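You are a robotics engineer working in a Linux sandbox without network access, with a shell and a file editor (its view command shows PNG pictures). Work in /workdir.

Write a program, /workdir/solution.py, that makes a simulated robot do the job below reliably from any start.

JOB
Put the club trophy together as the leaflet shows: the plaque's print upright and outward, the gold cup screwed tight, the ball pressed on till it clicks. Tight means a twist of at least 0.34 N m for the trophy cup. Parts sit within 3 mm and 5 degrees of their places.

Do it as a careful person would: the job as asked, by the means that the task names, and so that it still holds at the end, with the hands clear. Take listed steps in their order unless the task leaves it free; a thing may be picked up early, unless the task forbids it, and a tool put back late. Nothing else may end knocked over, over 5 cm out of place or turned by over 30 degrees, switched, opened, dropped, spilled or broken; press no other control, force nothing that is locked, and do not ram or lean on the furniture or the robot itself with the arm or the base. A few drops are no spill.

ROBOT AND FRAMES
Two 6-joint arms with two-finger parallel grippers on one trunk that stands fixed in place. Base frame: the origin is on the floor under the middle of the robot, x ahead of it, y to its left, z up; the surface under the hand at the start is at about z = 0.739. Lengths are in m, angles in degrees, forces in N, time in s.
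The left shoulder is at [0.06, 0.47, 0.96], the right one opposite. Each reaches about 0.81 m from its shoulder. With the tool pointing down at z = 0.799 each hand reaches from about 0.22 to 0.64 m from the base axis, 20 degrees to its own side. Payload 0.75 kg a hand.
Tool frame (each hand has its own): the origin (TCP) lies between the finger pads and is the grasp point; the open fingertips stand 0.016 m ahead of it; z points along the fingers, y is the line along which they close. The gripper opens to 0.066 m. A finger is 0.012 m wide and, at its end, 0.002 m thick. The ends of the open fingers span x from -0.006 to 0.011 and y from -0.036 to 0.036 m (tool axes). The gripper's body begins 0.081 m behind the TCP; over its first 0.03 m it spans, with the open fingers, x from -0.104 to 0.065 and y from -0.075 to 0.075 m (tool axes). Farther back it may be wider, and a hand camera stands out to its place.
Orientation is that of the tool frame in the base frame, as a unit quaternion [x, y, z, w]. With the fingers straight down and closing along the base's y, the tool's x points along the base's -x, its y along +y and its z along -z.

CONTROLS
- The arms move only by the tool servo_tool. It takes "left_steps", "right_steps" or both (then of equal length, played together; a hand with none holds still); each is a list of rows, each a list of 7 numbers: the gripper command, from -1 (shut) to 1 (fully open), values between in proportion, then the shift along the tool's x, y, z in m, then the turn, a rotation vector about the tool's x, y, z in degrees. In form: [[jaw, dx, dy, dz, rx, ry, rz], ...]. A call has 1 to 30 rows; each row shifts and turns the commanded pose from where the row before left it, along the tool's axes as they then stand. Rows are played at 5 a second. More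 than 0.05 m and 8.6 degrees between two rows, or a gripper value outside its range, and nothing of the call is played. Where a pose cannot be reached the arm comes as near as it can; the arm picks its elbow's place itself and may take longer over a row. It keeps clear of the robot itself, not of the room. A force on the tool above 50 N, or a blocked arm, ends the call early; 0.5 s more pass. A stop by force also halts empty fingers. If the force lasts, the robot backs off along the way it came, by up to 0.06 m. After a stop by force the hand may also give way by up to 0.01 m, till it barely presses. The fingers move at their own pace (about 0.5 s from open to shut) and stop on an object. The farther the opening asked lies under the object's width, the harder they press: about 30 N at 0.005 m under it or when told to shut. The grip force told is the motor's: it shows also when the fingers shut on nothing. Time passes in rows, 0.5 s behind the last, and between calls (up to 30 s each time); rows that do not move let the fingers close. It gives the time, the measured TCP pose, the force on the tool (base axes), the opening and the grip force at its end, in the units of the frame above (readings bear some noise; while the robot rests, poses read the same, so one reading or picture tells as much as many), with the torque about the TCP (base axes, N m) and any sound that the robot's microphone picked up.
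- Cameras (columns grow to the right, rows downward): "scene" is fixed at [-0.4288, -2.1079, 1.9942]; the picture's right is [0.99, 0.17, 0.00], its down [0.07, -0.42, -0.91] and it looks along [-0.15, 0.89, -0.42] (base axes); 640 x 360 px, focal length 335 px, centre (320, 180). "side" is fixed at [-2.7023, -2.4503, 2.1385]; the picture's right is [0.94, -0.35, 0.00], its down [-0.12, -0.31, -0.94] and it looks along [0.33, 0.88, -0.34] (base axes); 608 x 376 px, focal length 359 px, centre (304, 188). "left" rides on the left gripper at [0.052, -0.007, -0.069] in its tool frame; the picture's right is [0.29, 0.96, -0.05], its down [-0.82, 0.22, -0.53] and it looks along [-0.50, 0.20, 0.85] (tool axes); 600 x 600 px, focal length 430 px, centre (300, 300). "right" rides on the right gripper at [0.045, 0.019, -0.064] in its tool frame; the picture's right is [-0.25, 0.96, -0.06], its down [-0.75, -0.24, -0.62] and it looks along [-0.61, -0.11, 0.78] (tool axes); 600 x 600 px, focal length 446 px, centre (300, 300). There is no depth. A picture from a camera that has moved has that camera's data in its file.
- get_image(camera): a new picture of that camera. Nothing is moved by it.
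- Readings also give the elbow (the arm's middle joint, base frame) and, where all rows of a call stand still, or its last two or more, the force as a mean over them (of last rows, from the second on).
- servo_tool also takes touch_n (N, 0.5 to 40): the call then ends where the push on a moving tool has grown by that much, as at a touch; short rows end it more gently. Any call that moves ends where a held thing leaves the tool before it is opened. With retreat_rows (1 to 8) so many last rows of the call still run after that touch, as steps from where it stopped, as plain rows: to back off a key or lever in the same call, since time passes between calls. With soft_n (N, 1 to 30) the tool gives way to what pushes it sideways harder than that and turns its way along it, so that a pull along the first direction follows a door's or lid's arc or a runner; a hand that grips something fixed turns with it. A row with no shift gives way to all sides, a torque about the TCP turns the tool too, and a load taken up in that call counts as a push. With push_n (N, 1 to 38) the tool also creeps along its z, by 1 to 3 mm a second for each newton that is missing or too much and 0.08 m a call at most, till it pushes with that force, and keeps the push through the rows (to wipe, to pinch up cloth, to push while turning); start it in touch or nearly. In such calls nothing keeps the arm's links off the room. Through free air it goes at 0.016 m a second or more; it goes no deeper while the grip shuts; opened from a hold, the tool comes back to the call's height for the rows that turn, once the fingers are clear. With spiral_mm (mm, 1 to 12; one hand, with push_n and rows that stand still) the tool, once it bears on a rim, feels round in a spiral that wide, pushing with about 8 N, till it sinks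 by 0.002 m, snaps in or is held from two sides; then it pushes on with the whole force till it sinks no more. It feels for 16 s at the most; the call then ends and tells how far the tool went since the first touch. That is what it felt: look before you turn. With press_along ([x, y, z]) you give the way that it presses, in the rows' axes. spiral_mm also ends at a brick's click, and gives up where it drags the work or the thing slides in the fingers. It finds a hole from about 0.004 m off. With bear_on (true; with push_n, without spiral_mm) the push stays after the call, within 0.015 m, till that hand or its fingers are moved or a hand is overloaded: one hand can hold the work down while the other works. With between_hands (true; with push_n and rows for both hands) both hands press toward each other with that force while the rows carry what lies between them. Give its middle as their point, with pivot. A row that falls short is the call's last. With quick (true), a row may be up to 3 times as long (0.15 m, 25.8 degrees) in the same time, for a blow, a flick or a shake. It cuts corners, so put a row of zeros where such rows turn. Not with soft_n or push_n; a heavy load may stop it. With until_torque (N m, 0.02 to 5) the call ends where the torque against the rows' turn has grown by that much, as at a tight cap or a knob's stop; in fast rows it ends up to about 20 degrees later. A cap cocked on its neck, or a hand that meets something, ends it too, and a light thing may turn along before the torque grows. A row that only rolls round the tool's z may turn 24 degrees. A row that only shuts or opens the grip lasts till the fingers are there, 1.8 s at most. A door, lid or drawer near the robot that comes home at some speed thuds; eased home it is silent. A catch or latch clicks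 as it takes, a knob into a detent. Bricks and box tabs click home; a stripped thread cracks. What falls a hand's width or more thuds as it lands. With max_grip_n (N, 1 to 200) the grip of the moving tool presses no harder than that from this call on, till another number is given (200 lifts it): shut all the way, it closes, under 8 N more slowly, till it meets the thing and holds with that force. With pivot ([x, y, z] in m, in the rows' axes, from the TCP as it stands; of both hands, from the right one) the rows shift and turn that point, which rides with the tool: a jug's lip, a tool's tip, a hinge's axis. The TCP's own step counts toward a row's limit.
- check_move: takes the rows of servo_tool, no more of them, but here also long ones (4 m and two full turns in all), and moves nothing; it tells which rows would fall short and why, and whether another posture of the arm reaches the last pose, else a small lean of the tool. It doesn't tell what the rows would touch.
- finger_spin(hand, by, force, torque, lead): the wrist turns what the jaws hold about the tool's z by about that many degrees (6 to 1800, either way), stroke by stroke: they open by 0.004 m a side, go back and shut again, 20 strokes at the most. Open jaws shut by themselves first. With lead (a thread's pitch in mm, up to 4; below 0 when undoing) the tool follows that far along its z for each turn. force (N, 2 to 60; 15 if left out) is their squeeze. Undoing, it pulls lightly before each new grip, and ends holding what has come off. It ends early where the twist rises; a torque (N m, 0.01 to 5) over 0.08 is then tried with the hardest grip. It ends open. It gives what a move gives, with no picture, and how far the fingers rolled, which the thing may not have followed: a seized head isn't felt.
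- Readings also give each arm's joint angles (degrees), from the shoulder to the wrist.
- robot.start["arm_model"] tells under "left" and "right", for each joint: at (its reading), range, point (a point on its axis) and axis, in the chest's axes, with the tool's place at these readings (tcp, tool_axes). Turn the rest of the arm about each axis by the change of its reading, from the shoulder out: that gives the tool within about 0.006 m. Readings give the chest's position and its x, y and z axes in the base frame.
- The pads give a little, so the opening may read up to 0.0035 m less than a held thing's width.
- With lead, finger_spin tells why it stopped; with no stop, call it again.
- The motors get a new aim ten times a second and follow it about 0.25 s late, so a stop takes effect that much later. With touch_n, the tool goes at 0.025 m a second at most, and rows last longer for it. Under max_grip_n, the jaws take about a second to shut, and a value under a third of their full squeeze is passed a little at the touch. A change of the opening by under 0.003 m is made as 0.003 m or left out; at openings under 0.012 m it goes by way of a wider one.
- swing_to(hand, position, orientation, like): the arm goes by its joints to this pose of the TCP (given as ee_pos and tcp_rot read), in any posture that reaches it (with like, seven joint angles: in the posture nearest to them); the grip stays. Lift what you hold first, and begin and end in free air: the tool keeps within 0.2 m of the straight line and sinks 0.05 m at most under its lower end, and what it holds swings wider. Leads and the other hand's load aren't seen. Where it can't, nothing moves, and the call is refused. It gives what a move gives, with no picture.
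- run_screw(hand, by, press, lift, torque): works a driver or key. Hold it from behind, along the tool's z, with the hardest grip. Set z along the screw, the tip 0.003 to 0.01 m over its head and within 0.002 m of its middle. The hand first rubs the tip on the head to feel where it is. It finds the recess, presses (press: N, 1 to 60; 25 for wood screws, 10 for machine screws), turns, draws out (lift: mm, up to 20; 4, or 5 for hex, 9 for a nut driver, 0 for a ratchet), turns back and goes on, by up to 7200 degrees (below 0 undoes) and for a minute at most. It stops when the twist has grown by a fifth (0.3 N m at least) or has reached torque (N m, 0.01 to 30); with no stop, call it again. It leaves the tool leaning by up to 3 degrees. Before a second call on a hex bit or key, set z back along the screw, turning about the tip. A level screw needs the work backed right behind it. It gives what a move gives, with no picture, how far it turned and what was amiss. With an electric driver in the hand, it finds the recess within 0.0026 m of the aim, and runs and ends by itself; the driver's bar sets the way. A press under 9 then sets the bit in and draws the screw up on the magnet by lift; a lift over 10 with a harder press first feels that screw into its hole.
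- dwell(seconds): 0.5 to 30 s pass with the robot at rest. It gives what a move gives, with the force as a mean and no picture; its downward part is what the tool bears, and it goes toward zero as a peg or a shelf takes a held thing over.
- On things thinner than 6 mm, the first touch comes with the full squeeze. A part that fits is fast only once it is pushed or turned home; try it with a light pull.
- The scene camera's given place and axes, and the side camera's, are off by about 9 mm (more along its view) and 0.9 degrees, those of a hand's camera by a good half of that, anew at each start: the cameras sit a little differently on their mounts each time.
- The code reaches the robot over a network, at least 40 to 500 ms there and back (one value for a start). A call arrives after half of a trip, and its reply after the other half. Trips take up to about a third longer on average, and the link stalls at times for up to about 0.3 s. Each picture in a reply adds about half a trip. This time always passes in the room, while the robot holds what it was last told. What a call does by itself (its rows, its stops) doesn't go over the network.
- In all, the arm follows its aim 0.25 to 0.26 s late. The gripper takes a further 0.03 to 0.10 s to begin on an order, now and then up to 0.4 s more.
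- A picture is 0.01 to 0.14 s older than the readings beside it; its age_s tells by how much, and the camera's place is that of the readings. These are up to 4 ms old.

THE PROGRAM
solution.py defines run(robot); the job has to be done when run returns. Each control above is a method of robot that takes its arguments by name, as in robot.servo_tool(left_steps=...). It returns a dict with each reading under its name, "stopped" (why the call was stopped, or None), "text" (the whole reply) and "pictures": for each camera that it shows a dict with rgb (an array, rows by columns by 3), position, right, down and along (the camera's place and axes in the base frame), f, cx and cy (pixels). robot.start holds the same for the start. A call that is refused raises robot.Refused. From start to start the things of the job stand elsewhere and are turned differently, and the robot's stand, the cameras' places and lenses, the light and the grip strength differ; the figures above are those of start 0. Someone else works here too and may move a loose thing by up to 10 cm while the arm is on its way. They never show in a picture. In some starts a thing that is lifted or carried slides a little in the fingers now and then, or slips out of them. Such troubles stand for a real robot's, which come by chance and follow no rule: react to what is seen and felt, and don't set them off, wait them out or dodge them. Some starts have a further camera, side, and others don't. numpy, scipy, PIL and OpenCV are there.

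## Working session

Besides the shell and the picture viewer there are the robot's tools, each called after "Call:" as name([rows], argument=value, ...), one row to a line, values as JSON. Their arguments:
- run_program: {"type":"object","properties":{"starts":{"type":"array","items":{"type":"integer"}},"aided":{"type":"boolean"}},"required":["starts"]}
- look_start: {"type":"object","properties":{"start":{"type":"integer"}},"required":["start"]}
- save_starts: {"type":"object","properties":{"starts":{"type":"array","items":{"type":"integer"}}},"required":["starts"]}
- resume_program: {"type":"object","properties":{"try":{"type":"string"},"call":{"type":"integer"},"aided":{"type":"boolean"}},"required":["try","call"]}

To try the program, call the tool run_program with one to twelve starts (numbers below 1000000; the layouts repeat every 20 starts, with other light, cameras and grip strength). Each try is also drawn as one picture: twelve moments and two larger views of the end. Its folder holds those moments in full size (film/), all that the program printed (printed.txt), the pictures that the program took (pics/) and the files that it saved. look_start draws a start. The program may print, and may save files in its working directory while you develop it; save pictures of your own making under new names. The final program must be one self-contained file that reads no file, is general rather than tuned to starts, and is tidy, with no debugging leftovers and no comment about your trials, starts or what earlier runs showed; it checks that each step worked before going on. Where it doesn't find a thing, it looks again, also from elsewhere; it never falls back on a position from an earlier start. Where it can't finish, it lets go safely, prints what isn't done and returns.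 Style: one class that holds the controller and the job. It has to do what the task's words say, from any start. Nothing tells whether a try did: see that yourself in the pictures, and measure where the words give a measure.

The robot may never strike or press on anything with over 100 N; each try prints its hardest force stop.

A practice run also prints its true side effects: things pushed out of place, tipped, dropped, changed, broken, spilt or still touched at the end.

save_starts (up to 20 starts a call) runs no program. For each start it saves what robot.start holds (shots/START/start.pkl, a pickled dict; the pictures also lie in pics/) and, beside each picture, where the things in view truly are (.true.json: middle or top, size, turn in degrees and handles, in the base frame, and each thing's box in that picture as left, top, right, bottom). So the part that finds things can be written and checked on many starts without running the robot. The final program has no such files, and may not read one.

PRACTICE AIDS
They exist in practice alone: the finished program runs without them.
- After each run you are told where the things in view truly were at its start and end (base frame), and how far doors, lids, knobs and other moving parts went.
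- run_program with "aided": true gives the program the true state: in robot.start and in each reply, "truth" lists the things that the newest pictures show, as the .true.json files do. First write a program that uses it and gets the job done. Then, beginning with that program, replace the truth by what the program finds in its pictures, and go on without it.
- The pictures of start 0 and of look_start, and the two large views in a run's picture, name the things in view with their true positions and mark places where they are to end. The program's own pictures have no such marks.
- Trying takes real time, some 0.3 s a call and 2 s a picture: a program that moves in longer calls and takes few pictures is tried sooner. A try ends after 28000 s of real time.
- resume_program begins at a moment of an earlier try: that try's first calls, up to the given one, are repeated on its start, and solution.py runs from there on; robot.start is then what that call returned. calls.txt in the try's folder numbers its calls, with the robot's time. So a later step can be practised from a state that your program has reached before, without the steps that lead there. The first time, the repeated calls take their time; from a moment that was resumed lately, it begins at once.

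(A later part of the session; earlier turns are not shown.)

```bash
cd /workdir && cat src/c_parts.py src/d_vision.py
```

```text
# ---------------------------------------------------------------- the kit
# Nominal sizes in mm. The kit's true size is one factor that is estimated along with the poses.

BLOCK_TOP, BLOCK_FRONT, ROD_Y, ROD_TOP = 39.4, -57.7, -14.1, 123.0
SOCKETS = (shift(-36.7, 28.1, 67.6) @ about_y(22), shift(36.7, 46.2, 67.6) @ about_y(-22))


def base_shape():
    rod, front = shift(y=ROD_Y), BLOCK_FRONT - 9.5
    pieces = [
        box((-64.7, 64.7), (BLOCK_FRONT, -BLOCK_FRONT), (0, BLOCK_TOP), foot=0.4,
            spots=[("stone", (x, y, BLOCK_TOP), EZ) for x in (-55, -25, 25, 55) for y in (-48, -15, 15)]),
        lathe([(12.2, BLOCK_TOP), (10.7, 46.7)], [(0, 1.5), (1, 1.5)], spots=[("mirror", 7, 46.7, 0, 1)], frame=rod),
        lathe([(2.9, 46.7), (2.9, ROD_TOP - 1), (1.9, ROD_TOP)], [(2, 1)], frame=rod),
        box((-42, 42), (front, BLOCK_FRONT), (1.9, 5), weight=0.7)]
    pieces += [lathe([(8.35, -27), (8.35, 0)], [(1, 2)], [(5.3, -1.4, -0.7, 0.7)],
                     [("gold", 8.35, -12, 1, 0), ("mirror", 6.5, 0, 0, 1)], socket, weight=2) for socket in SOCKETS]
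    for side in (-1, 1):
        pieces.append(box(sorted((36.8 * side, 44.8 * side)), (front, front + 1.2), (1.9, 39.2),
                          spots=[("gold", (40 * side, front, z), -EY) for z in (12, 30)]))
        pieces.append(box(sorted((40.9 * side, 44.8 * side)), (front + 0.4, BLOCK_FRONT), (1.9, 39.2),
                          spots=[("mirror", (42.5 * side, front + 4.5, 39.2), EZ)]))
    return shape(pieces)


def column_shape():
    return shape([lathe([(20, 0.7), (20, 3.5), (20, 8), (20, 52), (20, 56.5), (20, 60), (19.3, 60.6)],
                        [(0, 0.4), (1, 1), (2, 1.5), (3, 1.5), (4, 1.5), (5, 1)],
                        [(13.2, 58.5, -0.7, 0.7), (14.5, 60.6, 0, 1)],
                        [("blue", 20, 20, 1, 0), ("blue", 20, 42, 1, 0), ("blue", 16.5, 60, 0, 1), ("dark", 7, 58, 0, 1)])])


def disc_shape():
    return shape([lathe([(27, 1), (27, 10.8), (25.6, 12.2)], [(0, 0.4), (1, 1)], [(3.4, 10.5, -0.7, 0.7), (5, 12.2, 0, 1)],
                        [("pale", 12, 12, 0, 1), ("pale", 22, 12, 0, 1), ("dark", 1, 10.5, 0, 1)])])


def cup_shape():
    return shape([
        lathe([(7.1, 23), (12.7, 26), (20.8, 33), (24.3, 42), (25.3, 51), (26, 60.3)], [(5, 1)],
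              [(4.3, 58.7, -0.7, 0.7), (5.7, 60.3, 0, 1)],
              [("mirror", 12, 60, 0, 1), ("mirror", 22, 60, 0, 1), ("gold", 24, 44, 1, -0.2)]),
        lathe([(7.1, 12.8), (7.1, 23)]),
        lathe([(17.9, 0), (17.9, 3.6), (7.1, 12.8)], [(0, 1), (1, 0.7)], spots=[("gold", 13, 7, 0.7, 0.7)])])


def peg_piece():
    return lathe([(2.8, -27.9), (3.85, -26.8), (3.85, -16.6)], [(0, 2), (2, 1)], weight=3,
                 spots=[("mirror", 3.85, -20, 1, 0), ("mirror", 3.85, -25, 1, 0), ("mirror", 1.5, -27.9, 0, -1)])


def plaque_shape():
    spots = [(colour, (x, 2 * side, z), side * EY) for colour, side in (("mirror", -1), ("dark", 1))
             for x in (-32, -22, 22, 32) for z in (8, 28, 40)]
    return shape([box((-40, 40), (-2, 2), (0, 50), spots=spots)])


def cue_shape():
    return shape([lathe([(4.65, 0), (4.6, 73.5), (4.5, 77.2), (3, 162), (2.9, 168), (2.85, 170)],
                        [(0, 2), (1, 3), (2, 1), (3, 2), (4, 2), (5, 3)],
                        spots=[("dark", 4.6, 45, 1, 0), ("dark", 4.6, 62, 1, 0), ("wood", 4.2, 95, 1, 0),
                               ("wood", 3.6, 130, 1, 0), ("blue", 1, 170, 0, 1)])])


def stand_shape(filled=False):
    pieces = [box((-30, 30), (-30, 30), (0, 4.2), foot=0.5,
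                  spots=[("wood", (x, y, 4.2), EZ) for x in (-22, 0, 22) for y in (-24, 24)])]
    pieces += [box((-30, 30), sorted((3.1 * side, 16.3 * side)), (4.2, 20.2), foot=0.3,
                   spots=[("wood", (x, 10 * side, 20.2), EZ) for x in (-22, 0, 22)]) for side in (-1, 1)]
    return shape(pieces + [box((-40, 40), (-2, 2), (4.5, 54.5))] * filled)


def rack_shape():
    holes = [lathe([(5.6, 0), (5.6, 1)], holes=[(5.6, 27.7, 0, 1)], frame=shift(x)).edges for x in (-55, 0, 55)]
    return shape([box((-85, 85), (-22.5, 22.5), (0, 27.7), foot=0.5, lines=holes,
                      spots=[("wood", (x, y, 27.7), EZ) for x in (-75, -28, 28, 75) for y in (-14, 14)])])


def finger_piece(side, gap, back, front, **options):
    """A length of finger between two sections, each given as (z, lowest x, highest x, inner y, outer y)."""
    return block([[[(s[i], side * (gap / MM / 2 + s[j]), s[0]) for s in (back, front)] for j in (3, 4)] for i in (1, 2)],
                 **options)


def fingertip_shape(gap):
    return shape([finger_piece(side, gap, (-15, -15.5, 13.2, 3.3, 15.4), (16.2, -4.5, 5.6, 0.1, 1.8), foot=0,
                               spots=[("dark", (x, side * gap / MM / 2, z), -side * EY) for x, z in ((0, 10), (0, 3), (7, -8))])
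                  for side in (-1, 1)], crease=0)


def gripper_shape(gap, whole):
    """What hides things: the fingers, a little enlarged, and if whole also the rest of the hand."""
    pieces = [finger_piece(side, gap, (-60, -33, 25.5, 6.5, 37), (17, -5.3, 6.3, -0.6, 2.4)) for side in (-1, 1)]
    if whole:
        pieces += [box((-30, 30), (-75, 75), (-112, -62)), box((-104, 65), (-28, 28), (-135, -81)),
                   box((35, 65), (-28, 28), (-81, -55)), box((-32, 32), (-32, 32), (-230, -110))]
    return shape(pieces)


def turned(step, *postures, arc=360):
    """The postures, each at every step of degrees about the vertical."""
    return np.concatenate([about_z(np.arange(0, arc, step)) @ scaled(p, MM) for p in postures or [pose()]])


def kind(form, colour, rests=None, fallen=None, support=0.55, width=0, holds=(), tilt=0):
    """colour shows somewhere on the thing; rests and fallen are its poses on a table; a true fit reaches support.
    It is gripped across width at one of the holds (x and z on the thing, z on the fingers), the tool leaning
    from its axis by up to tilt."""
    return Record(form=form, colour=colour, rests=rests, fallen=fallen, support=support, width=width * MM,
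                  holds=np.array(holds) * MM, tilt=tilt)


def seat(host, T, depth, tolerance, tip=0):
    """A part belongs at T in host. Its end at z = tip enters depth before that and must be aimed within tolerance."""
    return Record(host=host, pose=scaled(T, MM), depth=depth * MM, tolerance=tolerance * MM, tip=tip * MM)


UPRIGHT = pose()[None]
GLOBE, PEG = shape([globe(17, "red")], sphere=17), shape([peg_piece()])
CUE = kind(cue_shape(), "wood", None, turned(6, shift(-85, 0, 4.7) @ about_y(90.5)), 0.5,
           width=7, holds=[(0, 152, 8), (0, 130, 8), (0, 108, 8)], tilt=90)
KINDS = {
    "ball": kind(shape([globe(17, "red"), peg_piece()], sphere=17), "red", shift(z=17 * MM)[None],
                 width=34, holds=[(0, 0, 8)], tilt=100),
    "column": kind(column_shape(), "blue", UPRIGHT, turned(12, shift(-30, 0, 20) @ about_y(90), arc=180), 0.46,
                   width=40, holds=[(0, 46, 7)], tilt=90),
    "cup": kind(cup_shape(), "gold", UPRIGHT, turned(12, shift(-30, 0, 17.7) @ about_y(81)),
                width=51, holds=[(0, 52, 8)], tilt=90),
    "disc": kind(disc_shape(), "pale", UPRIGHT, support=0.5, width=54, holds=[(0, 8, 11), (0, 10, 12)], tilt=50),
    "rack": kind(rack_shape(), "wood", turned(6, about_z(180), arc=180)),
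    "base": kind(base_shape(), "gold", turned(8), support=0.48, width=6),
    "stand": kind(stand_shape(), "wood", turned(8, arc=180), support=0.5),
    "plaque": kind(plaque_shape(), "gold", None,
                   turned(8, shift(0, -25, 2) @ about_x(-90), shift(0, 25, 2) @ about_x(90), arc=180),
                   width=4, holds=[(0, 44, 10), (-28, 44, 10), (28, 44, 10)], tilt=60),
    "first cue": CUE,
    "second cue": CUE}
RACK_HOLES = "rack", [shift(x, 0, 5) for x in (-55, 0, 55)]
HOLDERS = {"plaque": ("stand", [shift(z=4.5), shift(z=4.5) @ about_z(180)]), "first cue": RACK_HOLES, "second cue": RACK_HOLES}

# The steps of the leaflet, in its order.
SEATS = {
    "plaque": seat("base", shift(0, BLOCK_FRONT - 5, 5), 34.2, 0.4),
    "column": seat("base", shift(0, ROD_Y, BLOCK_TOP), 7.3, 1.0),
    "disc": seat("base", shift(0, ROD_Y, BLOCK_TOP + 60), 23.6, 0.7),
    "cup": seat("base", shift(0, ROD_Y, BLOCK_TOP + 72), 11.6, 0.6),
    "ball": seat("cup", shift(z=76.3), 11.9, 0.7, tip=-27.9),
    "first cue": seat("base", SOCKETS[0] @ shift(z=-25), 25, 0.7),
    "second cue": seat("base", SOCKETS[1] @ shift(z=-25), 25, 0.7)}

# The leaflet and other tall things stand behind the rack: the arms keep out of there (m).
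BACKDROP, BACKDROP_HEIGHT = 0.085, 0.28

# Where the left hand surveys the table from (x, y, heading, lean); the right one mirrors it.
STATIONS = np.array([(0.38, 0.40, 65, 10), (0.25, 0.18, 0, 5), (0.31, 0.06, 25, -5), (0.36, 0.17, -60, 0)])
# ---------------------------------------------------------------- fitting shapes to pictures
# Here a pose T takes a shape, at its nominal size, into the camera's frame.

BINS = 8


def prepare(picture):
    """A picture with its gradients and half-size maps: one for each edge direction and each colour."""
    rgb = picture["rgb"].astype(np.float32)
    small = cv2.resize(cv2.GaussianBlur(rgb, (0, 0), 1.0), None, fx=0.5, fy=0.5, interpolation=cv2.INTER_AREA)
    plain = small[(small.min(2) > 0.6 * small.max(2)) & (small.max(2) > 70)]
    white = np.median(plain, axis=0) if len(plain) > 500 else np.full(3, 150.0)
    opponent = np.array([[0.33, 0.34, 0.33], [0.6, -0.6, 0], [0.35, 0.35, -0.7]], np.float32)
    smooth = cv2.GaussianBlur(rgb ** 0.8 @ opponent.T * np.float32(190 / white.mean() ** 0.8), (0, 0), 0.7)
    gx, gy = (cv2.Scharr(smooth, cv2.CV_32F, *d) / 32 for d in ((1, 0), (0, 1)))
    xx, yy, xy = (cv2.GaussianBlur((a * b).sum(2), (0, 0), 0.7) for a, b in ((gx, gx), (gy, gy), (gx, gy)))
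    strength = np.hypot(xx - yy, 2 * xy) ** 0.5
    heading = np.arctan2(2 * xy, xx - yy)
    grain = max(2.5 * np.median(strength), 1.5)
    response = strength ** 2 / (strength ** 2 + (1.5 * grain) ** 2)
    maps = []
    for k in range(BINS):
        m = cv2.dilate(response * ramp(np.cos(heading - np.float32(2 * np.pi * k / BINS)), 0.55, 0.88), np.ones((3, 3)))
        maps.append(cv2.GaussianBlur(m[::2, ::2], (0, 0), 0.9))
    balanced = (small / white ** 0.7 / white.mean() ** 0.3).astype(np.float32)
    hue, sat, val = cv2.split(cv2.cvtColor(balanced, cv2.COLOR_RGB2HSV))
    around = cv2.medianBlur(np.clip(val * 100, 0, 255).astype(np.uint8), 101) / np.float32(100) + 0.01

    def near(h, full, none):
        return ramp(np.abs((hue - h + 180) % 360 - 180), none, full)

    lit = ramp(val * sat, 0.05, 0.12)
    gold = near(38, 17, 27) * ramp(sat, 0.3, 0.5) * lit
    colours = dict(red=near(0, 10, 18) * ramp(sat, 0.55, 0.75) * lit, blue=near(212, 22, 35) * ramp(sat, 0.2, 0.4) * lit,
                   gold=gold, mirror=np.maximum(gold, near(35, 25, 60) * ramp(small[..., 0], 205, 235) * 0.8),
                   dark=ramp(val, 0.7, 0.45), pale=ramp(sat, 0.3, 0.2) * ramp(val / around, 0.9, 1.15) * ramp(val, 0.5, 0.7),
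                   wood=near(25, 28, 42) * ramp(sat, 0.14, 0.26) * ramp(val, 0.25, 0.45),
                   stone=np.maximum(ramp(val, 0.9, 0.6), 0.5 * ramp(val, 1.15, 1.4)) * ramp(sat * val, 0.3, 0.2))
    return Record(gx=gx, gy=gy, grain=grain, maps=np.array(maps + [colours[c] for c in COLOURS], np.float32),
                  f=picture["f"], centre=np.array([picture["cx"], picture["cy"]]) - 0.5,
                  rgb=picture["rgb"])


def project(view, points):
    return points[..., :2] / np.maximum(points[..., 2:], 1e-3) * view.f + view.centre


def in_sight(view, points):
    """Which points of the camera's frame fall on the picture."""
    rows, columns = view.rgb.shape[:2]
    u, v = project(view, points).T
    return (points[:, 2] > 0.01) & (u > 3) & (v > 3) & (u < columns - 4) & (v < rows - 4)


def unhidden(view, form, T, points, pieces, screens):
    """Which points of the shape are in plain view; screens lists the (shape, pose) of other things."""
    seen = in_sight(view, apply(T, points))
    seen[seen] = ~hidden(form, inv(T)[:3, 3], points[seen], pieces[seen])
    for other, place in screens:
        back = inv(place)
        seen[seen] = ~hidden(other, back[:3, 3], apply(back @ T, points[seen]))
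    return seen


def trace(view, form, T, screens=(), count=260):
    """About count visible outline samples, spaced evenly in the picture, and the share that is visible."""
    points, tangents, lengths, weights, pieces = outline(form, inv(T)[:3, 3])
    P = apply(T, points)
    span = norm(project(view, P + tangents @ T[:3, :3].T * lengths[:, None]) - project(view, P), axis=1)
    span = np.minimum(span, 12) * (weights > 0) * np.maximum(weights, 1)
    spacing = max(span.sum() / count, 2.0)
    chosen = np.flatnonzero(np.diff(np.r_[0, np.cumsum(span)] // spacing) > 0)
    index = chosen[unhidden(view, form, T, points[chosen], pieces[chosen], screens)]
    return Record(index=index, points=points[index], tangents=tangents[index], weights=np.minimum(weights[index], 1),
                  pieces=pieces[index], spacing=spacing, share=len(index) / max(len(chosen), 1))


def imaged(view, samples, T):
    """The samples' pixels and normals, and how far they move along these as T is nudged."""
    P = apply(T, samples.points)
    pixels = project(view, P)
    along = unit(project(view, P + samples.tangents @ T[:3, :3].T * 1e-4) - pixels)
    normals = along[:, ::-1] * (1, -1)
    g = np.c_[normals, -(normals * P[:, :2]).sum(1) / P[:, 2]] * view.f / P[:, 2:]
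    return pixels, normals, np.c_[g, np.cross(P - T[:3, 3], g)]


def edge_peaks(view, pixels, normals, reach):
    """Distances and strengths (0 to 1) of the picture's edges along each normal."""
    steps = np.arange(-reach - 1, reach + 2, 0.75, dtype=np.float32)
    u, v = (pixels[:, None] + steps[:, None] * normals[:, None]).astype(np.float32).transpose(2, 0, 1)
    gx, gy = (cv2.remap(g, u, v, cv2.INTER_CUBIC) for g in (view.gx, view.gy))
    nx, ny = normals[:, 0, None, None], normals[:, 1, None, None]
    across, along = ((gx * nx + gy * ny) ** 2).sum(2), ((gx * ny - gy * nx) ** 2).sum(2)
    m = np.sqrt(across)
    before, here, after = m[:, :-2], m[:, 1:-1], m[:, 2:]
    peak = (here > before) & (here >= after)
    distance = steps[1:-1] + 0.375 * peak * (before - after) / np.minimum(before - 2 * here + after, -1e-6)
    clean = np.maximum(across - 3 * along, 0)[:, 1:-1]
    return distance, peak * clean / (clean + view.grain ** 2) * (here / (here.max(1, keepdims=True) + 1e-6)) ** 0.3


def colour_spots(view, form, T, screens=()):
    """Pixels and map numbers of the visible spots of known colour."""
    facing = (unit(inv(T)[:3, 3] - form.spots) * form.spot_normals).sum(1) > 0.25
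    facing[facing] = unhidden(view, form, T, form.spots[facing], form.spot_piece[facing], screens)
    return project(view, apply(T, form.spots[facing])), BINS + form.spot_colour[facing]


def colour_match(view, form, T, screens=()):
    """How well each colour that should show does show."""
    pixels, layers = colour_spots(view, form, T, screens)
    u, v = np.round(pixels / 2 - 0.25).astype(int).T
    values = view.maps[layers, v, u]
    return {COLOURS[k - BINS]: float(values[layers == k].mean()) for k in np.unique(layers)}


def refine(view, form, T, prior, precision, screens=(), widths=(4, 2.5, 1.5, 1, 0.8)):
    """Draws the outline onto the picture's edges. Gives None if too little of the shape is in view."""
    for width in widths:
        samples = trace(view, form, T, screens)
        if len(samples.index) < 12:
            return None
        pixels, normals, J = imaged(view, samples, T)
        distance, strength = edge_peaks(view, pixels, normals, 2 * width + 1)
        rows, step, away = np.arange(len(J)), np.zeros(6), offset(T, prior)
        for _ in range(4):
            miss = distance - (J @ step)[:, None]
            pull = strength / (1 + (miss / width / 1.5) ** 2) ** 2
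            best = pull.argmax(1)
            w = samples.weights * pull[rows, best] * min(samples.spacing / 10, 1) / (0.45 * width) ** 2
            information = J.T @ (J * w[:, None])
            gradient = J.T @ (w * distance[rows, best])
            step = np.linalg.solve(information + precision, gradient - precision @ away)
        T = nudged(T, step)
    support = pull[rows, best]
    away = offset(T, prior)
    return Record(pose=T, information=information, gradient=gradient - information @ step, share=samples.share,
                  support=np.average(support, weights=samples.weights), length=samples.weights.sum() * samples.spacing,
                  surprise=away @ precision @ away, colours=colour_match(view, form, T, screens),
                  middle=apply(T, form.middle), pixel=norm(apply(T, form.middle)) / view.f / form.half.mean(),
                  samples=samples, supports=support, misses=miss[rows, best])


def slide(view, form, T, reach, screens=(), scatter=None):
    """Slides the shape's outline and colours over the picture by up to reach pixels.
    Gives the best match and the pose moved there; scatter is the covariance of the shift, if known."""
    samples = trace(view, form, T, screens, 90)
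    if len(samples.index) < 8:
        return 0.0, T
    pixels, normals, _ = imaged(view, samples, T)
    layers = np.round(np.arctan2(normals[:, 1], normals[:, 0]) * BINS / np.pi).astype(int) % BINS
    weights = samples.weights / (samples.weights.sum() + 4)
    spots, colours = colour_spots(view, form, T, screens)
    if len(colours):
        kinds, which, counts = np.unique(colours, return_inverse=True, return_counts=True)
        pixels, layers = np.r_[pixels, spots], np.r_[layers, colours]
        weights = np.r_[weights, 0.5 / len(kinds) / counts[which]]
    n = int(reach / 2) + 1
    total = np.zeros((2 * n + 1, 2 * n + 1), np.float32)
    for layer, (u, v), w in zip(layers, np.round(pixels / 2).astype(int), weights.astype(np.float32)):
        top, left = max(n - v, 0), max(n - u, 0)
        patch = view.maps[layer, v - n + top:v + n + 1, u - n + left:u + n + 1]
        total[top:top + patch.shape[0], left:left + patch.shape[1]] += w * patch
    moves = 2 * np.dstack(np.meshgrid(np.arange(-n, n + 1), np.arange(-n, n + 1))).reshape(-1, 2)
    total = total.ravel()
    if scatter is not None:
        total = total - 0.006 * (moves @ inv(scatter) * moves).sum(1)
    middle = apply(T, form.middle)
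    return total.max(), shift(*moves[total.argmax()] * middle[2] / view.f) @ T


def merit(fit):
    colour = np.mean(list(fit.colours.values())) if fit.colours else 0.6
    return (fit.support + 0.4 * colour) * fit.length / (fit.length + 15) - 0.004 * fit.surprise


def locate(view, form, prior, covariance, screens=(), tries=24):
    """The best fit of a shape that is expected at prior, as far from it as the covariance allows."""
    covariance = covariance + np.diag([1e-9] * 3 + [1e-7] * 3)
    middle = apply(prior, form.middle)
    if middle[2] < 0.03:
        return None
    g = np.c_[np.eye(2), -middle[:2] / middle[2]] * view.f / middle[2]
    J = np.c_[g, np.cross(middle - prior[:3, 3], g)]
    scatter = J @ covariance @ J.T + 4 * np.eye(2)
    reach = min(3.2 * np.sqrt(scatter.diagonal().max()), 130)
    gain = covariance @ J.T @ inv(scatter)
    steps = np.random.default_rng(0).standard_normal((tries, 6)) @ np.linalg.cholesky(covariance).T
    steps[0] = 0
    steps -= steps @ J.T @ gain.T
    starts = sorted((slide(view, form, nudged(prior, s), reach, screens, scatter) for s in steps), key=lambda s: -s[0])
    precision = inv(covariance)
    fits = [refine(view, form, T, prior, precision, screens) for T in [prior] + [T for _, T in starts[:1 + tries // 6]]]
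    fits = [f for f in fits if f]
    if not fits:
        return None
    return refine(view, form, max(fits, key=merit).pose, prior, precision, screens, (1.2, 0.8, 0.8))


def convincing(fit, support):
    return fit.support > support and np.mean(list(fit.colours.values()) or [1]) > 0.3


def testimony(fit, expected, noise):
    """Information and gradient of a fit at the expected pose, weakened by noise. Blur makes outlines read
    a part of a pixel too small, so a thing is a little nearer than it looks."""
    sight = np.r_[fit.middle, 0, 0, 0]
    weaken = inv(np.eye(6) + fit.information @ (noise + np.outer(sight, sight) * (0.004 + 0.25 * fit.pixel) ** 2))
    information = weaken @ fit.information
    return information, weaken @ fit.gradient - information @ (offset(expected, fit.pose) + 0.3 * fit.pixel * sight)
```

```bash
cd /workdir && cat src/e_arm.py src/f_belief.py
```

```text
# ---------------------------------------------------------------- the arms

HANDS = ("left", "right")
OTHER = dict(left="right", right="left")
SENSE = dict(left=-1, right=1)
SHOULDER = dict(left=shift(0.06, 0.47, 0.96), right=shift(0.06, -0.47, 0.96))
UPPER_ARM, FOREARM, WRIST = shift(0.06, 0, 0.3), shift(z=0.3), shift(z=0.1998)
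LOWEST = np.radians([-170, -98, 20, -172, 8, -172])
HIGHEST = np.radians([170, 69, 172, 172, 124, 172])
COMFORT = np.radians([20, 10, 25, 25, 18, 25])
PLAY = spread(0.7, 0.15)
FULL_GAP = 0.066
PADS = shift(z=0.009)
DECK_EDGE, DECK_TOP = 0.187, 0.837


def links(hand, q):
    """The poses of the forearm and of the tool at the joint angles q."""
    s = SENSE[hand]
    forearm = SHOULDER[hand] @ turn(2, s * q[..., 0]) @ turn(1, q[..., 1]) @ UPPER_ARM @ turn(1, q[..., 2])
    return forearm, forearm @ FOREARM @ turn(2, s * q[..., 3]) @ turn(1, q[..., 4]) @ turn(2, s * q[..., 5]) @ WRIST


def forward(hand, q):
    return links(hand, q)[1]


def inverse(hand, T):
    """The joint angles for a tool pose; NaN where the arm is too short."""
    s = SENSE[hand]
    x, y, z = np.moveaxis((inv(SHOULDER[hand]) @ T @ inv(WRIST))[..., :3, 3], -1, 0)
    upper, fore, crank = norm(UPPER_ARM[:3, 3]), FOREARM[2, 3], np.arctan2(UPPER_ARM[0, 3], UPPER_ARM[2, 3])
    cos = (x * x + y * y + z * z - upper ** 2 - fore ** 2) / (2 * upper * fore)
    bend = np.arccos(np.where(np.abs(cos) <= 1, cos, np.nan))
    heading = np.arctan2(y, x)
    lean = np.arctan2(np.hypot(x, y), z) - np.arctan2(fore * np.sin(bend), upper + fore * cos)
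    W = turn(1, -lean - bend) @ turn(2, -heading) @ T
    return np.stack([s * heading, lean - crank, bend + crank, s * np.arctan2(W[..., 1, 2], W[..., 0, 2]),
                     np.arccos(np.clip(W[..., 2, 2], -1, 1)), s * np.arctan2(W[..., 2, 1], -W[..., 2, 0])], -1)


def derivative(function, q):
    here = function(q)
    return np.array([offset(function(q + step), here) for step in 1e-4 * np.eye(6)]).T / 1e-4


def read_joints(hand, reply):
    """The joint angles of a reply, sharpened by its finer reading of the tool's pose."""
    q = np.radians(np.delete(reply[hand + "_joint angles"], 2))
    read = pose(Rotation.from_quat(reply[hand + "_tcp_rot"]).as_matrix(), reply[hand + "_ee_pos"])
    J = derivative(lambda angles: forward(hand, angles), q)
    return q + J.T @ np.linalg.solve(J @ J.T + np.diag([0.004] * 3 + [1] * 3), offset(read, forward(hand, q)))


def camera_pose(picture):
    axes = np.c_[picture["right"], picture["down"], picture["along"]]
    return pose(Rotation.from_matrix(axes).as_matrix(), picture["position"])


def strain(q):
    """How awkward a posture is: 0 well inside the joints' ranges, infinite outside."""
    spare = np.minimum(q - LOWEST, HIGHEST - q)
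    return np.where((spare > 0).all(-1), 2 * (ramp(spare, COMFORT, 0) ** 2).sum(-1), np.inf)


def hand_spheres(gap, eye):
    """Spheres (x, y, z, radius) that fill a hand with its camera at eye."""
    finger = [(x, y, z, r) for xs, y, z, r in (
        ((-3, 1, 5), 1.3, 13.5, 2.8), ((-5, 1, 7), 3.3, 7, 4), ((-6, 6), 5.5, -1, 5.5), ((-8, 7), 8.5, -12, 8),
        ((-10, 8), 12.5, -27, 12), ((-10, 8), 18, -46, 17), ((0,), 24, -68, 24)) for x in xs]
    spheres = [(x, side * (gap / MM / 2 + y), z, r) for side in (-1, 1) for x, y, z, r in finger]
    spheres += [(0, y, -95, 32) for y in (-55, -20, 20, 55)]
    spheres += [(-50, 0, -110, 34), (-82, 0, -108, 34), (*eye / MM, 23), (42, eye[1] / MM, -98, 28),
                (0, 0, -135, 44), (0, 0, -170, 40), (0, 0, -200, 46)]
    return np.array(spheres) * MM


def resample(hand, corners, stride, twist):
    """A path through joint postures in steps of at most stride (m) and twist (rad) of the tool."""
    path = []
    for a, b in zip(corners, corners[1:]):
        T = forward(hand, np.linspace(a, b, 5))
        moves = norm(np.reshape([offset(B, A) for A, B in zip(T, T[1:])], (4, 2, 3)), axis=2)
        count = max(4 * (moves / (stride, twist)).max(), np.abs(b - a).max() / twist)
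        path.extend(np.linspace(a, b, int(count) + 2)[1:])
class TrophyBuilder:
    """The controller and the job."""

    def __init__(self, robot):
        self.robot = robot
        self.reply = robot.start
        self.joints = {hand: read_joints(hand, self.reply) for hand in HANDS}
        self.aims = dict(self.joints)
        self.jaws = dict.fromkeys(HANDS, FULL_GAP)
        self.lag_trim = {hand: np.zeros((2, 6)) for hand in HANDS}
        self.forms = {name: k.form for name, k in KINDS.items()}
        self.random = np.random.default_rng(1)
        self.calibrated = set()
        self.last_seen = {}
        self.done = []

        blocks = {"size": (np.zeros(1), np.diag([0.05 ** 2])), "table": (np.array([0.739]), np.diag([0.008 ** 2]))}
        for hand in HANDS:
            mount = inv(forward(hand, self.joints[hand])) @ camera_pose(self.reply["pictures"][hand])
            blocks[hand, "zeros"] = np.zeros(6), np.diag(np.radians([1, 1.5, 2, 3, 3, 3]) ** 2)
            blocks[hand, "play"] = np.zeros(6), PLAY
            blocks[hand, "mount"] = mount, spread(4.5, 0.45)
        blocks.update({name: (pose(), spread(0, 0)) for name in KINDS})
        ends = np.cumsum([len(c) for _, c in blocks.values()])
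        self.slots = {key: slice(end - len(c), end) for (key, (_, c)), end in zip(blocks.items(), ends)}
        self.state = {key: value for key, (value, _) in blocks.items()}
        self.cov = block_diag(*[c for _, c in blocks.values()])
        self.parent = {}
        for hand in HANDS:
            self.assume(lambda: (self.tool(hand) - forward(hand, self.joints[hand]))[:3, 3], [7 * MM] * 3)

    # ------------------------------------------------------------ belief
    # One Kalman filter holds the kit's size, the table's height, the errors of both arms and cameras,
    # and the pose of each thing in its parent: the room, a hand or another thing.

    @property
    def size(self):
        return np.exp(self.state["size"][0])

    @property
    def table(self):
        return self.state["table"][0]

    def gap(self, hand):
        return self.reply[hand + "_finger_gap"]

    def held(self, hand):
        return next((name for name, parent in self.parent.items() if parent == hand), None)

    def tool(self, hand, q=None):
        q = self.joints[hand] if q is None else q
        return forward(hand, q + self.state[hand, "zeros"]) @ nudged(pose(), self.state[hand, "play"])

    def solve(self, hand, T):
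        """The readings at which the tool truly is at T."""
        return inverse(hand, T @ inv(nudged(pose(), self.state[hand, "play"]))) - self.state[hand, "zeros"]

    def place(self, name):
        if name == "room":
            return pose()
        return self.tool(name) if name in HANDS else self.place(self.parent[name]) @ self.state[name]

    def middle(self, name):
        return apply(self.place(name), self.forms[name].middle * self.size)

    def sensitivity(self, function):
        """The value of a function of the belief, and its derivative by the state."""
        here = function()
        H = np.zeros((len(offset(here, here)), len(self.cov)))

        def slope(key, step):
            kept, self.state[key] = self.state[key], nudged(self.state[key], 1e-4 * step)
            there, self.state[key] = function(), kept
            return offset(there, here) / 1e-4

        for key, slot in self.slots.items():
            n = slot.stop - slot.start
            if slope(key, np.sqrt(np.arange(n) + 2)).any():
                H[:, slot] = np.transpose([slope(key, step) for step in np.eye(n)])
        return here, H

    def fuse(self, H, information, gradient):
        cross = self.cov @ H.T
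        gain = cross @ inv(np.eye(len(H)) + information @ H @ cross)
        self.cov = self.cov - gain @ information @ cross.T
        self.cov = (self.cov + self.cov.T) / 2
        step = gain @ gradient
        self.state = {key: nudged(self.state[key], step[slot]) for key, slot in self.slots.items()}

    def assume(self, function, deviations):
        """Takes in that a function of the belief is zero, within the deviations."""
        miss, H = self.sensitivity(function)
        information = np.diag(np.power(deviations, -2.0))
        self.fuse(H, information, -information @ miss)

    def loosen(self, name, covariance, pivot=None):
        """Allows that a thing has moved; the covariance is given at pivot, a pose in its parent, or at the thing."""
        T = self.state[name]
        pivot = T if pivot is None else pivot
        B = block_diag(pivot[:3, :3], pivot[:3, :3])
        B[:3, 3:] = np.cross(pivot[:3, :3].T, (T - pivot)[:3, 3]).T
        self.cov[self.slots[name], self.slots[name]] += B @ covariance @ B.T

    def suppose(self, name, T, covariance, parent="room"):
        self.state[name], self.parent[name] = T, parent
        self.cov[self.slots[name]] = self.cov[:, self.slots[name]] = 0
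        self.loosen(name, covariance, pose(p=T[:3, 3]))

    def attach(self, name, parent):
        self.state[name], H = self.sensitivity(lambda: inv(self.place(parent)) @ self.place(name))
        self.parent[name] = parent
        change = np.eye(len(self.cov))
        change[self.slots[name]] = H
        self.cov = change @ self.cov @ change.T

    def assume_resting(self, name, rest):
        """Takes in that a thing lies on the table as in rest, whatever its place and heading."""
        def miss():
            T = self.place(name)
            return np.r_[T[2, 3] - self.table - rest[2, 3] * self.size, T[:2, :3] @ rest[2, :3]]

        lean = dict(ball=90, plaque=2).get(name, 0.15 if rest[2, 2] > 0.99 else 2)
        self.assume(miss, [0.4 * MM, lean * DEG, lean * DEG])

    def belief(self):
        return copy.deepcopy((self.state, self.cov, self.parent))

    def believe(self, belief):
        self.state, self.cov, self.parent = copy.deepcopy(belief)

    def note(self, reply):
        """Takes in a reply. The play of an arm is forgotten as it moves."""
        self.reply = reply
        for hand in HANDS:
            q, slot = read_joints(hand, reply), self.slots[hand, "play"]
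            kept = np.exp(-np.sqrt(norm(q - self.joints[hand]) / 1.5))
            self.joints[hand] = q
            self.state[hand, "play"] = kept * self.state[hand, "play"]
            self.cov[slot] *= kept
            self.cov[:, slot] *= kept
            self.cov[slot, slot] += (1 - kept ** 2) * PLAY
```

```bash
cd /workdir && cat src/g_seeing.py
```

```text
    # ------------------------------------------------------------ seeing

    def photograph(self, hand, picture=None):
        view = prepare(picture or self.robot.get_image(camera=hand)["pictures"][hand])
        view.hand, view.joints = hand, dict(self.joints)
        view.grippers = {h: gripper_shape(self.gap(h), whole=h != hand) for h in HANDS}
        if hand not in self.calibrated and self.gap(hand) > 0.06:
            self.calibrate_camera(view)
        return view

    def camera(self, view):
        return self.tool(view.hand, view.joints[view.hand]) @ self.state[view.hand, "mount"]

    def in_view(self, view, T):
        """The pose in the camera's frame at which a nominal shape looks as the true thing does at T."""
        return scaled(inv(self.camera(view)) @ T, 1 / self.size)

    def screens(self, view, name):
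        """The shapes that may hide a thing, with their poses in the view."""
        shrink = pose(np.eye(3) / self.size) @ inv(self.camera(view))
        others = [(view.grippers[hand], shrink @ self.tool(hand, view.joints[hand])) for hand in HANDS]
        others += [(self.forms[other], self.in_view(view, self.place(other))) for other in self.parent if other != name]
        target = apply(shrink, self.middle(name))

        def extent(form, middle):
            return np.arcsin(form.radius / norm(middle)) if form.radius < norm(middle) else np.pi

        return [(form, T) for form, T in others if angle(apply(T, form.middle), target)
                < extent(form, apply(T, form.middle)) + extent(self.forms[name], target) + 0.05]

    def calibrate_camera(self, view):
        """Finds where the camera sits from the fingertips in its picture."""
        expected, H = self.sensitivity(lambda: inv(self.state[view.hand, "mount"]))
        fit = locate(view, fingertip_shape(self.gap(view.hand)), expected, 1.3 * H @ self.cov @ H.T, tries=48)
        if fit and fit.support > 0.7:
            self.fuse(H, *testimony(fit, expected, spread(0.4, 0.2)))
            self.calibrated.add(view.hand)

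    def unsettle(self, name, amount=1.0):
        """Allows for the moves that a thing can make unnoticed where it is."""
        if self.parent[name] in HANDS:
            self.loosen(name, amount ** 2 * spread((3, 0.5, 3), (2, 8, 4)), PADS)
        elif self.parent[name] != "room":
            self.loosen(name, amount ** 2 * spread((1.5, 1.5, 4), 3))
        else:
            lean = 20 if name == "ball" else 3 if name == "plaque" or KINDS[name] is CUE else 0.1
            self.loosen(name, amount ** 2 * spread((5, 5, 0.1), (lean, lean, max(lean, 5))), pose(p=self.state[name][:3, 3]))

    def measure(self, view, name, stale=False):
        """Fits a thing to a picture and takes the fit in. Gives the share of the thing that was seen,
        or, negative, the share that should have been seen and wasn't."""
        form, screens = self.forms[name], self.screens(view, name)
        expected, H = self.sensitivity(lambda: self.in_view(view, self.place(name)))
        samples = trace(view, form, expected, screens)
        if samples.share < 0.15 or len(samples.index) < 25:
            return 0.0
        kept = self.cov.copy()
        self.unsettle(name)
        wide, self.cov = H @ self.cov @ H.T + spread(1.5, 1), kept
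        tight = H @ self.cov @ H.T
        fits = []
        for covariance, tries in ((tight + wide / 16, 6), (wide, 30)):
            fit = locate(view, form, expected, covariance, screens, tries)
            fits += [fit] if fit and convincing(fit, KINDS[name].support) else []
            if fits and fit and fit.support > KINDS[name].support + 0.1:
                break
        if not fits:
            return -samples.share
        fit = max(fits, key=merit)
        noise = spread(0.15, 0.3) + (stale or name in ("rack", "stand")) * spread(0.8, 0.3)
        information, gradient = testimony(fit, expected, noise)
        relief = [gradient @ c @ inv(np.eye(6) + information @ c) @ gradient for c in (tight, wide)]
        if relief[1] - relief[0] > 30:
            self.unsettle(name)
            self.cov[self.slots[view.hand, "play"], self.slots[view.hand, "play"]] += PLAY
        self.fuse(H, information, gradient)
        return fit.share

    def look(self, hand, *names):
        """Takes a picture and measures the named things in it, or all that are known."""
        view = self.photograph(hand)
        view.seen = {name: self.measure(view, name) for name in names or list(self.parent) if name in self.parent}
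        return view

    def sightings(self, view, name, rests):
        """Scores and poses of where a picture may show a thing that lies on the table in one of the rests."""
        form, camera, found = self.forms[name], self.camera(view), []
        rests = shift(z=self.table) @ scaled(rests, self.size)
        colour = cv2.blur(view.maps[BINS + COLOURS.index(KINDS[name].colour)], (2, 2))
        away = cv2.distanceTransform((colour < 0.4).astype(np.uint8), cv2.DIST_L2, 3)
        fingers = [(view.grippers[view.hand], pose(np.eye(3) / self.size) @ inv(self.state[view.hand, "mount"]))]

        def along(ray, rest):
            ray, middle = camera[:3, :3] @ unit(ray), apply(rest, form.middle * self.size)
            return shift(*(camera[:3, 3] - middle + ray * (middle[2] - camera[2, 3]) / min(ray[2], -0.01))[:2]) @ rest

        def slid(T, reach, screens=()):
            score, moved = slide(view, form, scaled(inv(camera) @ T, 1 / self.size), reach, screens)
            return score, along(apply(moved, form.middle), T)

        for v, u in itertools.product(*[range(50, n, 100) for n in view.rgb.shape[:2]]):
            ray = np.r_[((u, v) - view.centre) / view.f, 1]
            distance = norm((along(ray, rests[0]) - camera)[:3, 3])
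            if distance < 0.65 and away[v // 2, u // 2] < 35 + 0.25 * view.f * form.radius / distance:
                best = sorted((slid(along(ray, rest), 56) for rest in rests), key=lambda s: -s[0])
                found += [slid(T, 10, fingers) for _, T in best[:4]]
        return found

    def search(self, name, views, rests):
        """Looks for a thing all over these pictures. It counts as found if more than one of them shows it."""
        self.parent.pop(name, None)
        found = sorted(((score, T, view) for view in views for score, T in self.sightings(view, name, rests)),
                       key=lambda s: -s[0])
        before, tried, best = self.belief(), [], (1.1, self.belief())
        for _, T, source in found:
            if any(norm(offset(T, other) / np.repeat([0.03, 0.4], 3)) < 1 for other in tried):
                continue
            tried.append(T)
            self.suppose(name, T, spread(20, 6))
            self.assume_resting(name, scaled(shift(z=-self.table) @ T, 1 / self.size))
            evidence = self.measure(source, name, stale=True)
            if evidence > 0:
                evidence += sum(self.measure(view, name, stale=True) for view in views if view is not source)
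            if evidence > best[0]:
                best = evidence, self.belief()
            self.believe(before)
            if evidence > 1.7 or len(tried) == 8:
                break
        self.believe(best[1])
        return name in self.parent

    def vantage(self, hand, points, distances, elevations, ignore, earlier):
        """The cost and the tool pose of the best view of the points that differs from the earlier views."""
        focus, eye = points.mean(0), self.state[hand, "mount"][:3, 3]
        grid = np.array(list(itertools.product(range(0, 360, 20), elevations, distances)))
        cameras = shift(*focus) @ about_z(grid[:, 0]) @ about_y(90 + grid[:, 1]) @ shift(z=-grid[:, 2])
        tools = cameras[:, None] @ about_z(np.arange(0, 360, 30)) @ inv(pose(rot_between(EZ, unit(0.04 * EZ - eye)), eye))
        cost = self.effort(hand, [tools], margin=0.05, tips=1)
        cost += 0.15 * np.nan_to_num(norm(self.solve(hand, tools) - self.joints[hand], axis=-1))
        cost += (np.abs(grid[:, 1:] - grid[0, 1:]) @ (1 / 40, 6))[:, None]
        screens = [(self.forms[name], self.place(name) @ pose(self.size * np.eye(3)))
                   for name in self.parent if name not in ignore]
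        screens.append((gripper_shape(self.gap(OTHER[hand]), whole=True), self.tool(OTHER[hand])))
        for i in np.flatnonzero(np.isfinite(cost).any(1)):
            eye = cameras[i, :3, 3]
            cost[i] += 5 * np.any([hidden(form, apply(inv(T), eye), apply(inv(T), points)) for form, T in screens], 0).mean()
            cost[i] += sum(2 * (unit(self.camera(view)[:3, 3] - focus) @ unit(eye - focus)) ** 4 for view in earlier)
        best = np.unravel_index(cost.argmin(), cost.shape)
        return cost[best], tools[best]

    def go_and_see(self, hands, points, distances, elevations, ignore=(), earlier=()):
        """Takes the best placed of the hands to a good view of the points, and names it."""
        options = {hand: self.vantage(hand, points, distances, elevations, ignore, earlier) for hand in hands}
        hand = min(options, key=lambda h: options[h][0])
        if not np.isfinite(options[hand][0]):
            raise RuntimeError("no camera can get a view")
        self.travel(hand, options[hand][1])
        if self.jaws[hand] < FULL_GAP:
            self.set_jaws(hand, FULL_GAP)
        return hand

    def corners(self, name):
        corners = self.forms[name].corners
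        return apply(self.place(name), corners[::len(corners) // 30 + 1] * self.size)

    def inspect(self, name, earlier=(), elevations=(55, 40, 70, 85)):
        """Has a close look at a thing."""
        distances = 0.1 + 1.7 * self.forms[name].radius + np.array([0.02, 0.07, 0.13, 0.2])
        return self.look(self.go_and_see(HANDS, self.corners(name), distances, elevations, [name], earlier), name)

    def survey(self, jitter):
        """Pictures of the whole work place from above."""
        views = []
        for hand in HANDS:
            self.park(hand)
            self.set_jaws(hand, FULL_GAP)
        for hand in HANDS:
            views.append(self.photograph(hand))
            for x, y, heading, lean in STATIONS + jitter * self.random.uniform(-1, 1, STATIONS.shape) * (0.03, 0.05, 30, 10):
                T = shift(x, -SENSE[hand] * y, self.table + 0.31) @ about_z(SENSE[hand] * heading) @ about_y(180 + lean)
                if self.effort(hand, [T[None]], margin=0.03, tips=1) < 3:
                    self.travel(hand, T)
                    views.append(self.photograph(hand))
            self.park(hand)
        return views

    def confirm(self, name, views, T, covariance, parent="room"):
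        """Whether the pictures show a thing at about T in parent; if not, it stays unknown."""
        self.parent.pop(name, None)
        before = self.belief()
        self.suppose(name, T, covariance, parent)
        if sum(self.measure(view, name, stale=True) for view in views) < 0.9:
            self.believe(before)
        return name in self.parent

    def find_in_holder(self, name, views):
        holder, slots = HOLDERS[name]
        for slot in scaled(np.array(slots), MM * self.size) if holder in self.parent else ():
            taken = any(norm((self.place(other) - self.place(holder) @ slot)[:3, 3]) < 0.02
                        for other in HOLDERS if other in self.parent and other != name)
            if not taken and self.confirm(name, views, slot, spread((4, 4, 1), 2), holder):
                self.attach(name, "room")
                return True
        return False

    def identify(self, name, views):
        """Looks for a thing in the pictures: in its holder, standing on the table, or fallen over."""
        kind = KINDS[name]
        self.forms[name] = dict(ball=GLOBE, stand=stand_shape(filled=True)).get(name, kind.form)
        if not (name in HOLDERS and self.find_in_holder(name, views)):
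            any(self.search(name, views, rests) for rests in (kind.rests, kind.fallen) if rests is not None)
        self.forms["stand"] = KINDS["stand"].form

    def find(self, names, near=None):
        """Finds things, looking round the point near first, then over the whole table, from new places each time."""
        for attempt in range(0 if near is not None else 1, 4):
            if attempt:
                views = self.survey(jitter=attempt > 1)
            else:
                views, around = [], np.r_[near[:2], self.table + 0.02] + directions(20) * (0.09, 0.09, 0)
                for _ in range(3):
                    views.append(self.photograph(self.go_and_see(HANDS, around, (0.33, 0.4), (65, 55, 80), (), views)))
            for name in names:
                if name not in self.parent:
                    self.identify(name, views)
            if all(name in self.parent for name in names):
                return
        raise LookupError("can't find the " + " or the ".join(name for name in names if name not in self.parent))

    def find_peg(self):
        """Finds which way the ball's peg points."""
        ways = [rot_between(-EZ, way) for way in directions(260) if way[2] > -0.5]
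        scores, views = np.zeros(len(ways)), []
        while len(views) < 2 or scores.max() < 0.25:
            if len(views) == 5:
                raise RuntimeError("the ball's peg doesn't show")
            view = self.inspect("ball", views)
            self.require(view, "ball")
            views.append(view)
            screens = self.screens(view, "ball")
            for i, R in enumerate(ways):
                T = self.in_view(view, pose(R, self.place("ball")[:3, 3]))
                cover = screens + [(GLOBE, T)]
                scores[i] += trace(view, PEG, T, cover).share * (slide(view, PEG, T, 1, cover)[0] - 0.8)
        self.forms["ball"] = KINDS["ball"].form
        self.suppose("ball", pose(ways[scores.argmax()], self.place("ball")[:3, 3]), spread(2, 12))
        for view in views:
            self.measure(view, "ball", stale=view is not views[-1])

    def require(self, view, name):
        """Gives a thing up for lost if it should have shown in the view and didn't."""
        if view.seen[name] < -0.3:
            self.lose(name)

    def lose(self, name):
        self.last_seen[name] = self.middle(name)
        del self.parent[name]
        raise RuntimeError(f"the {name} isn't where it was")
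```

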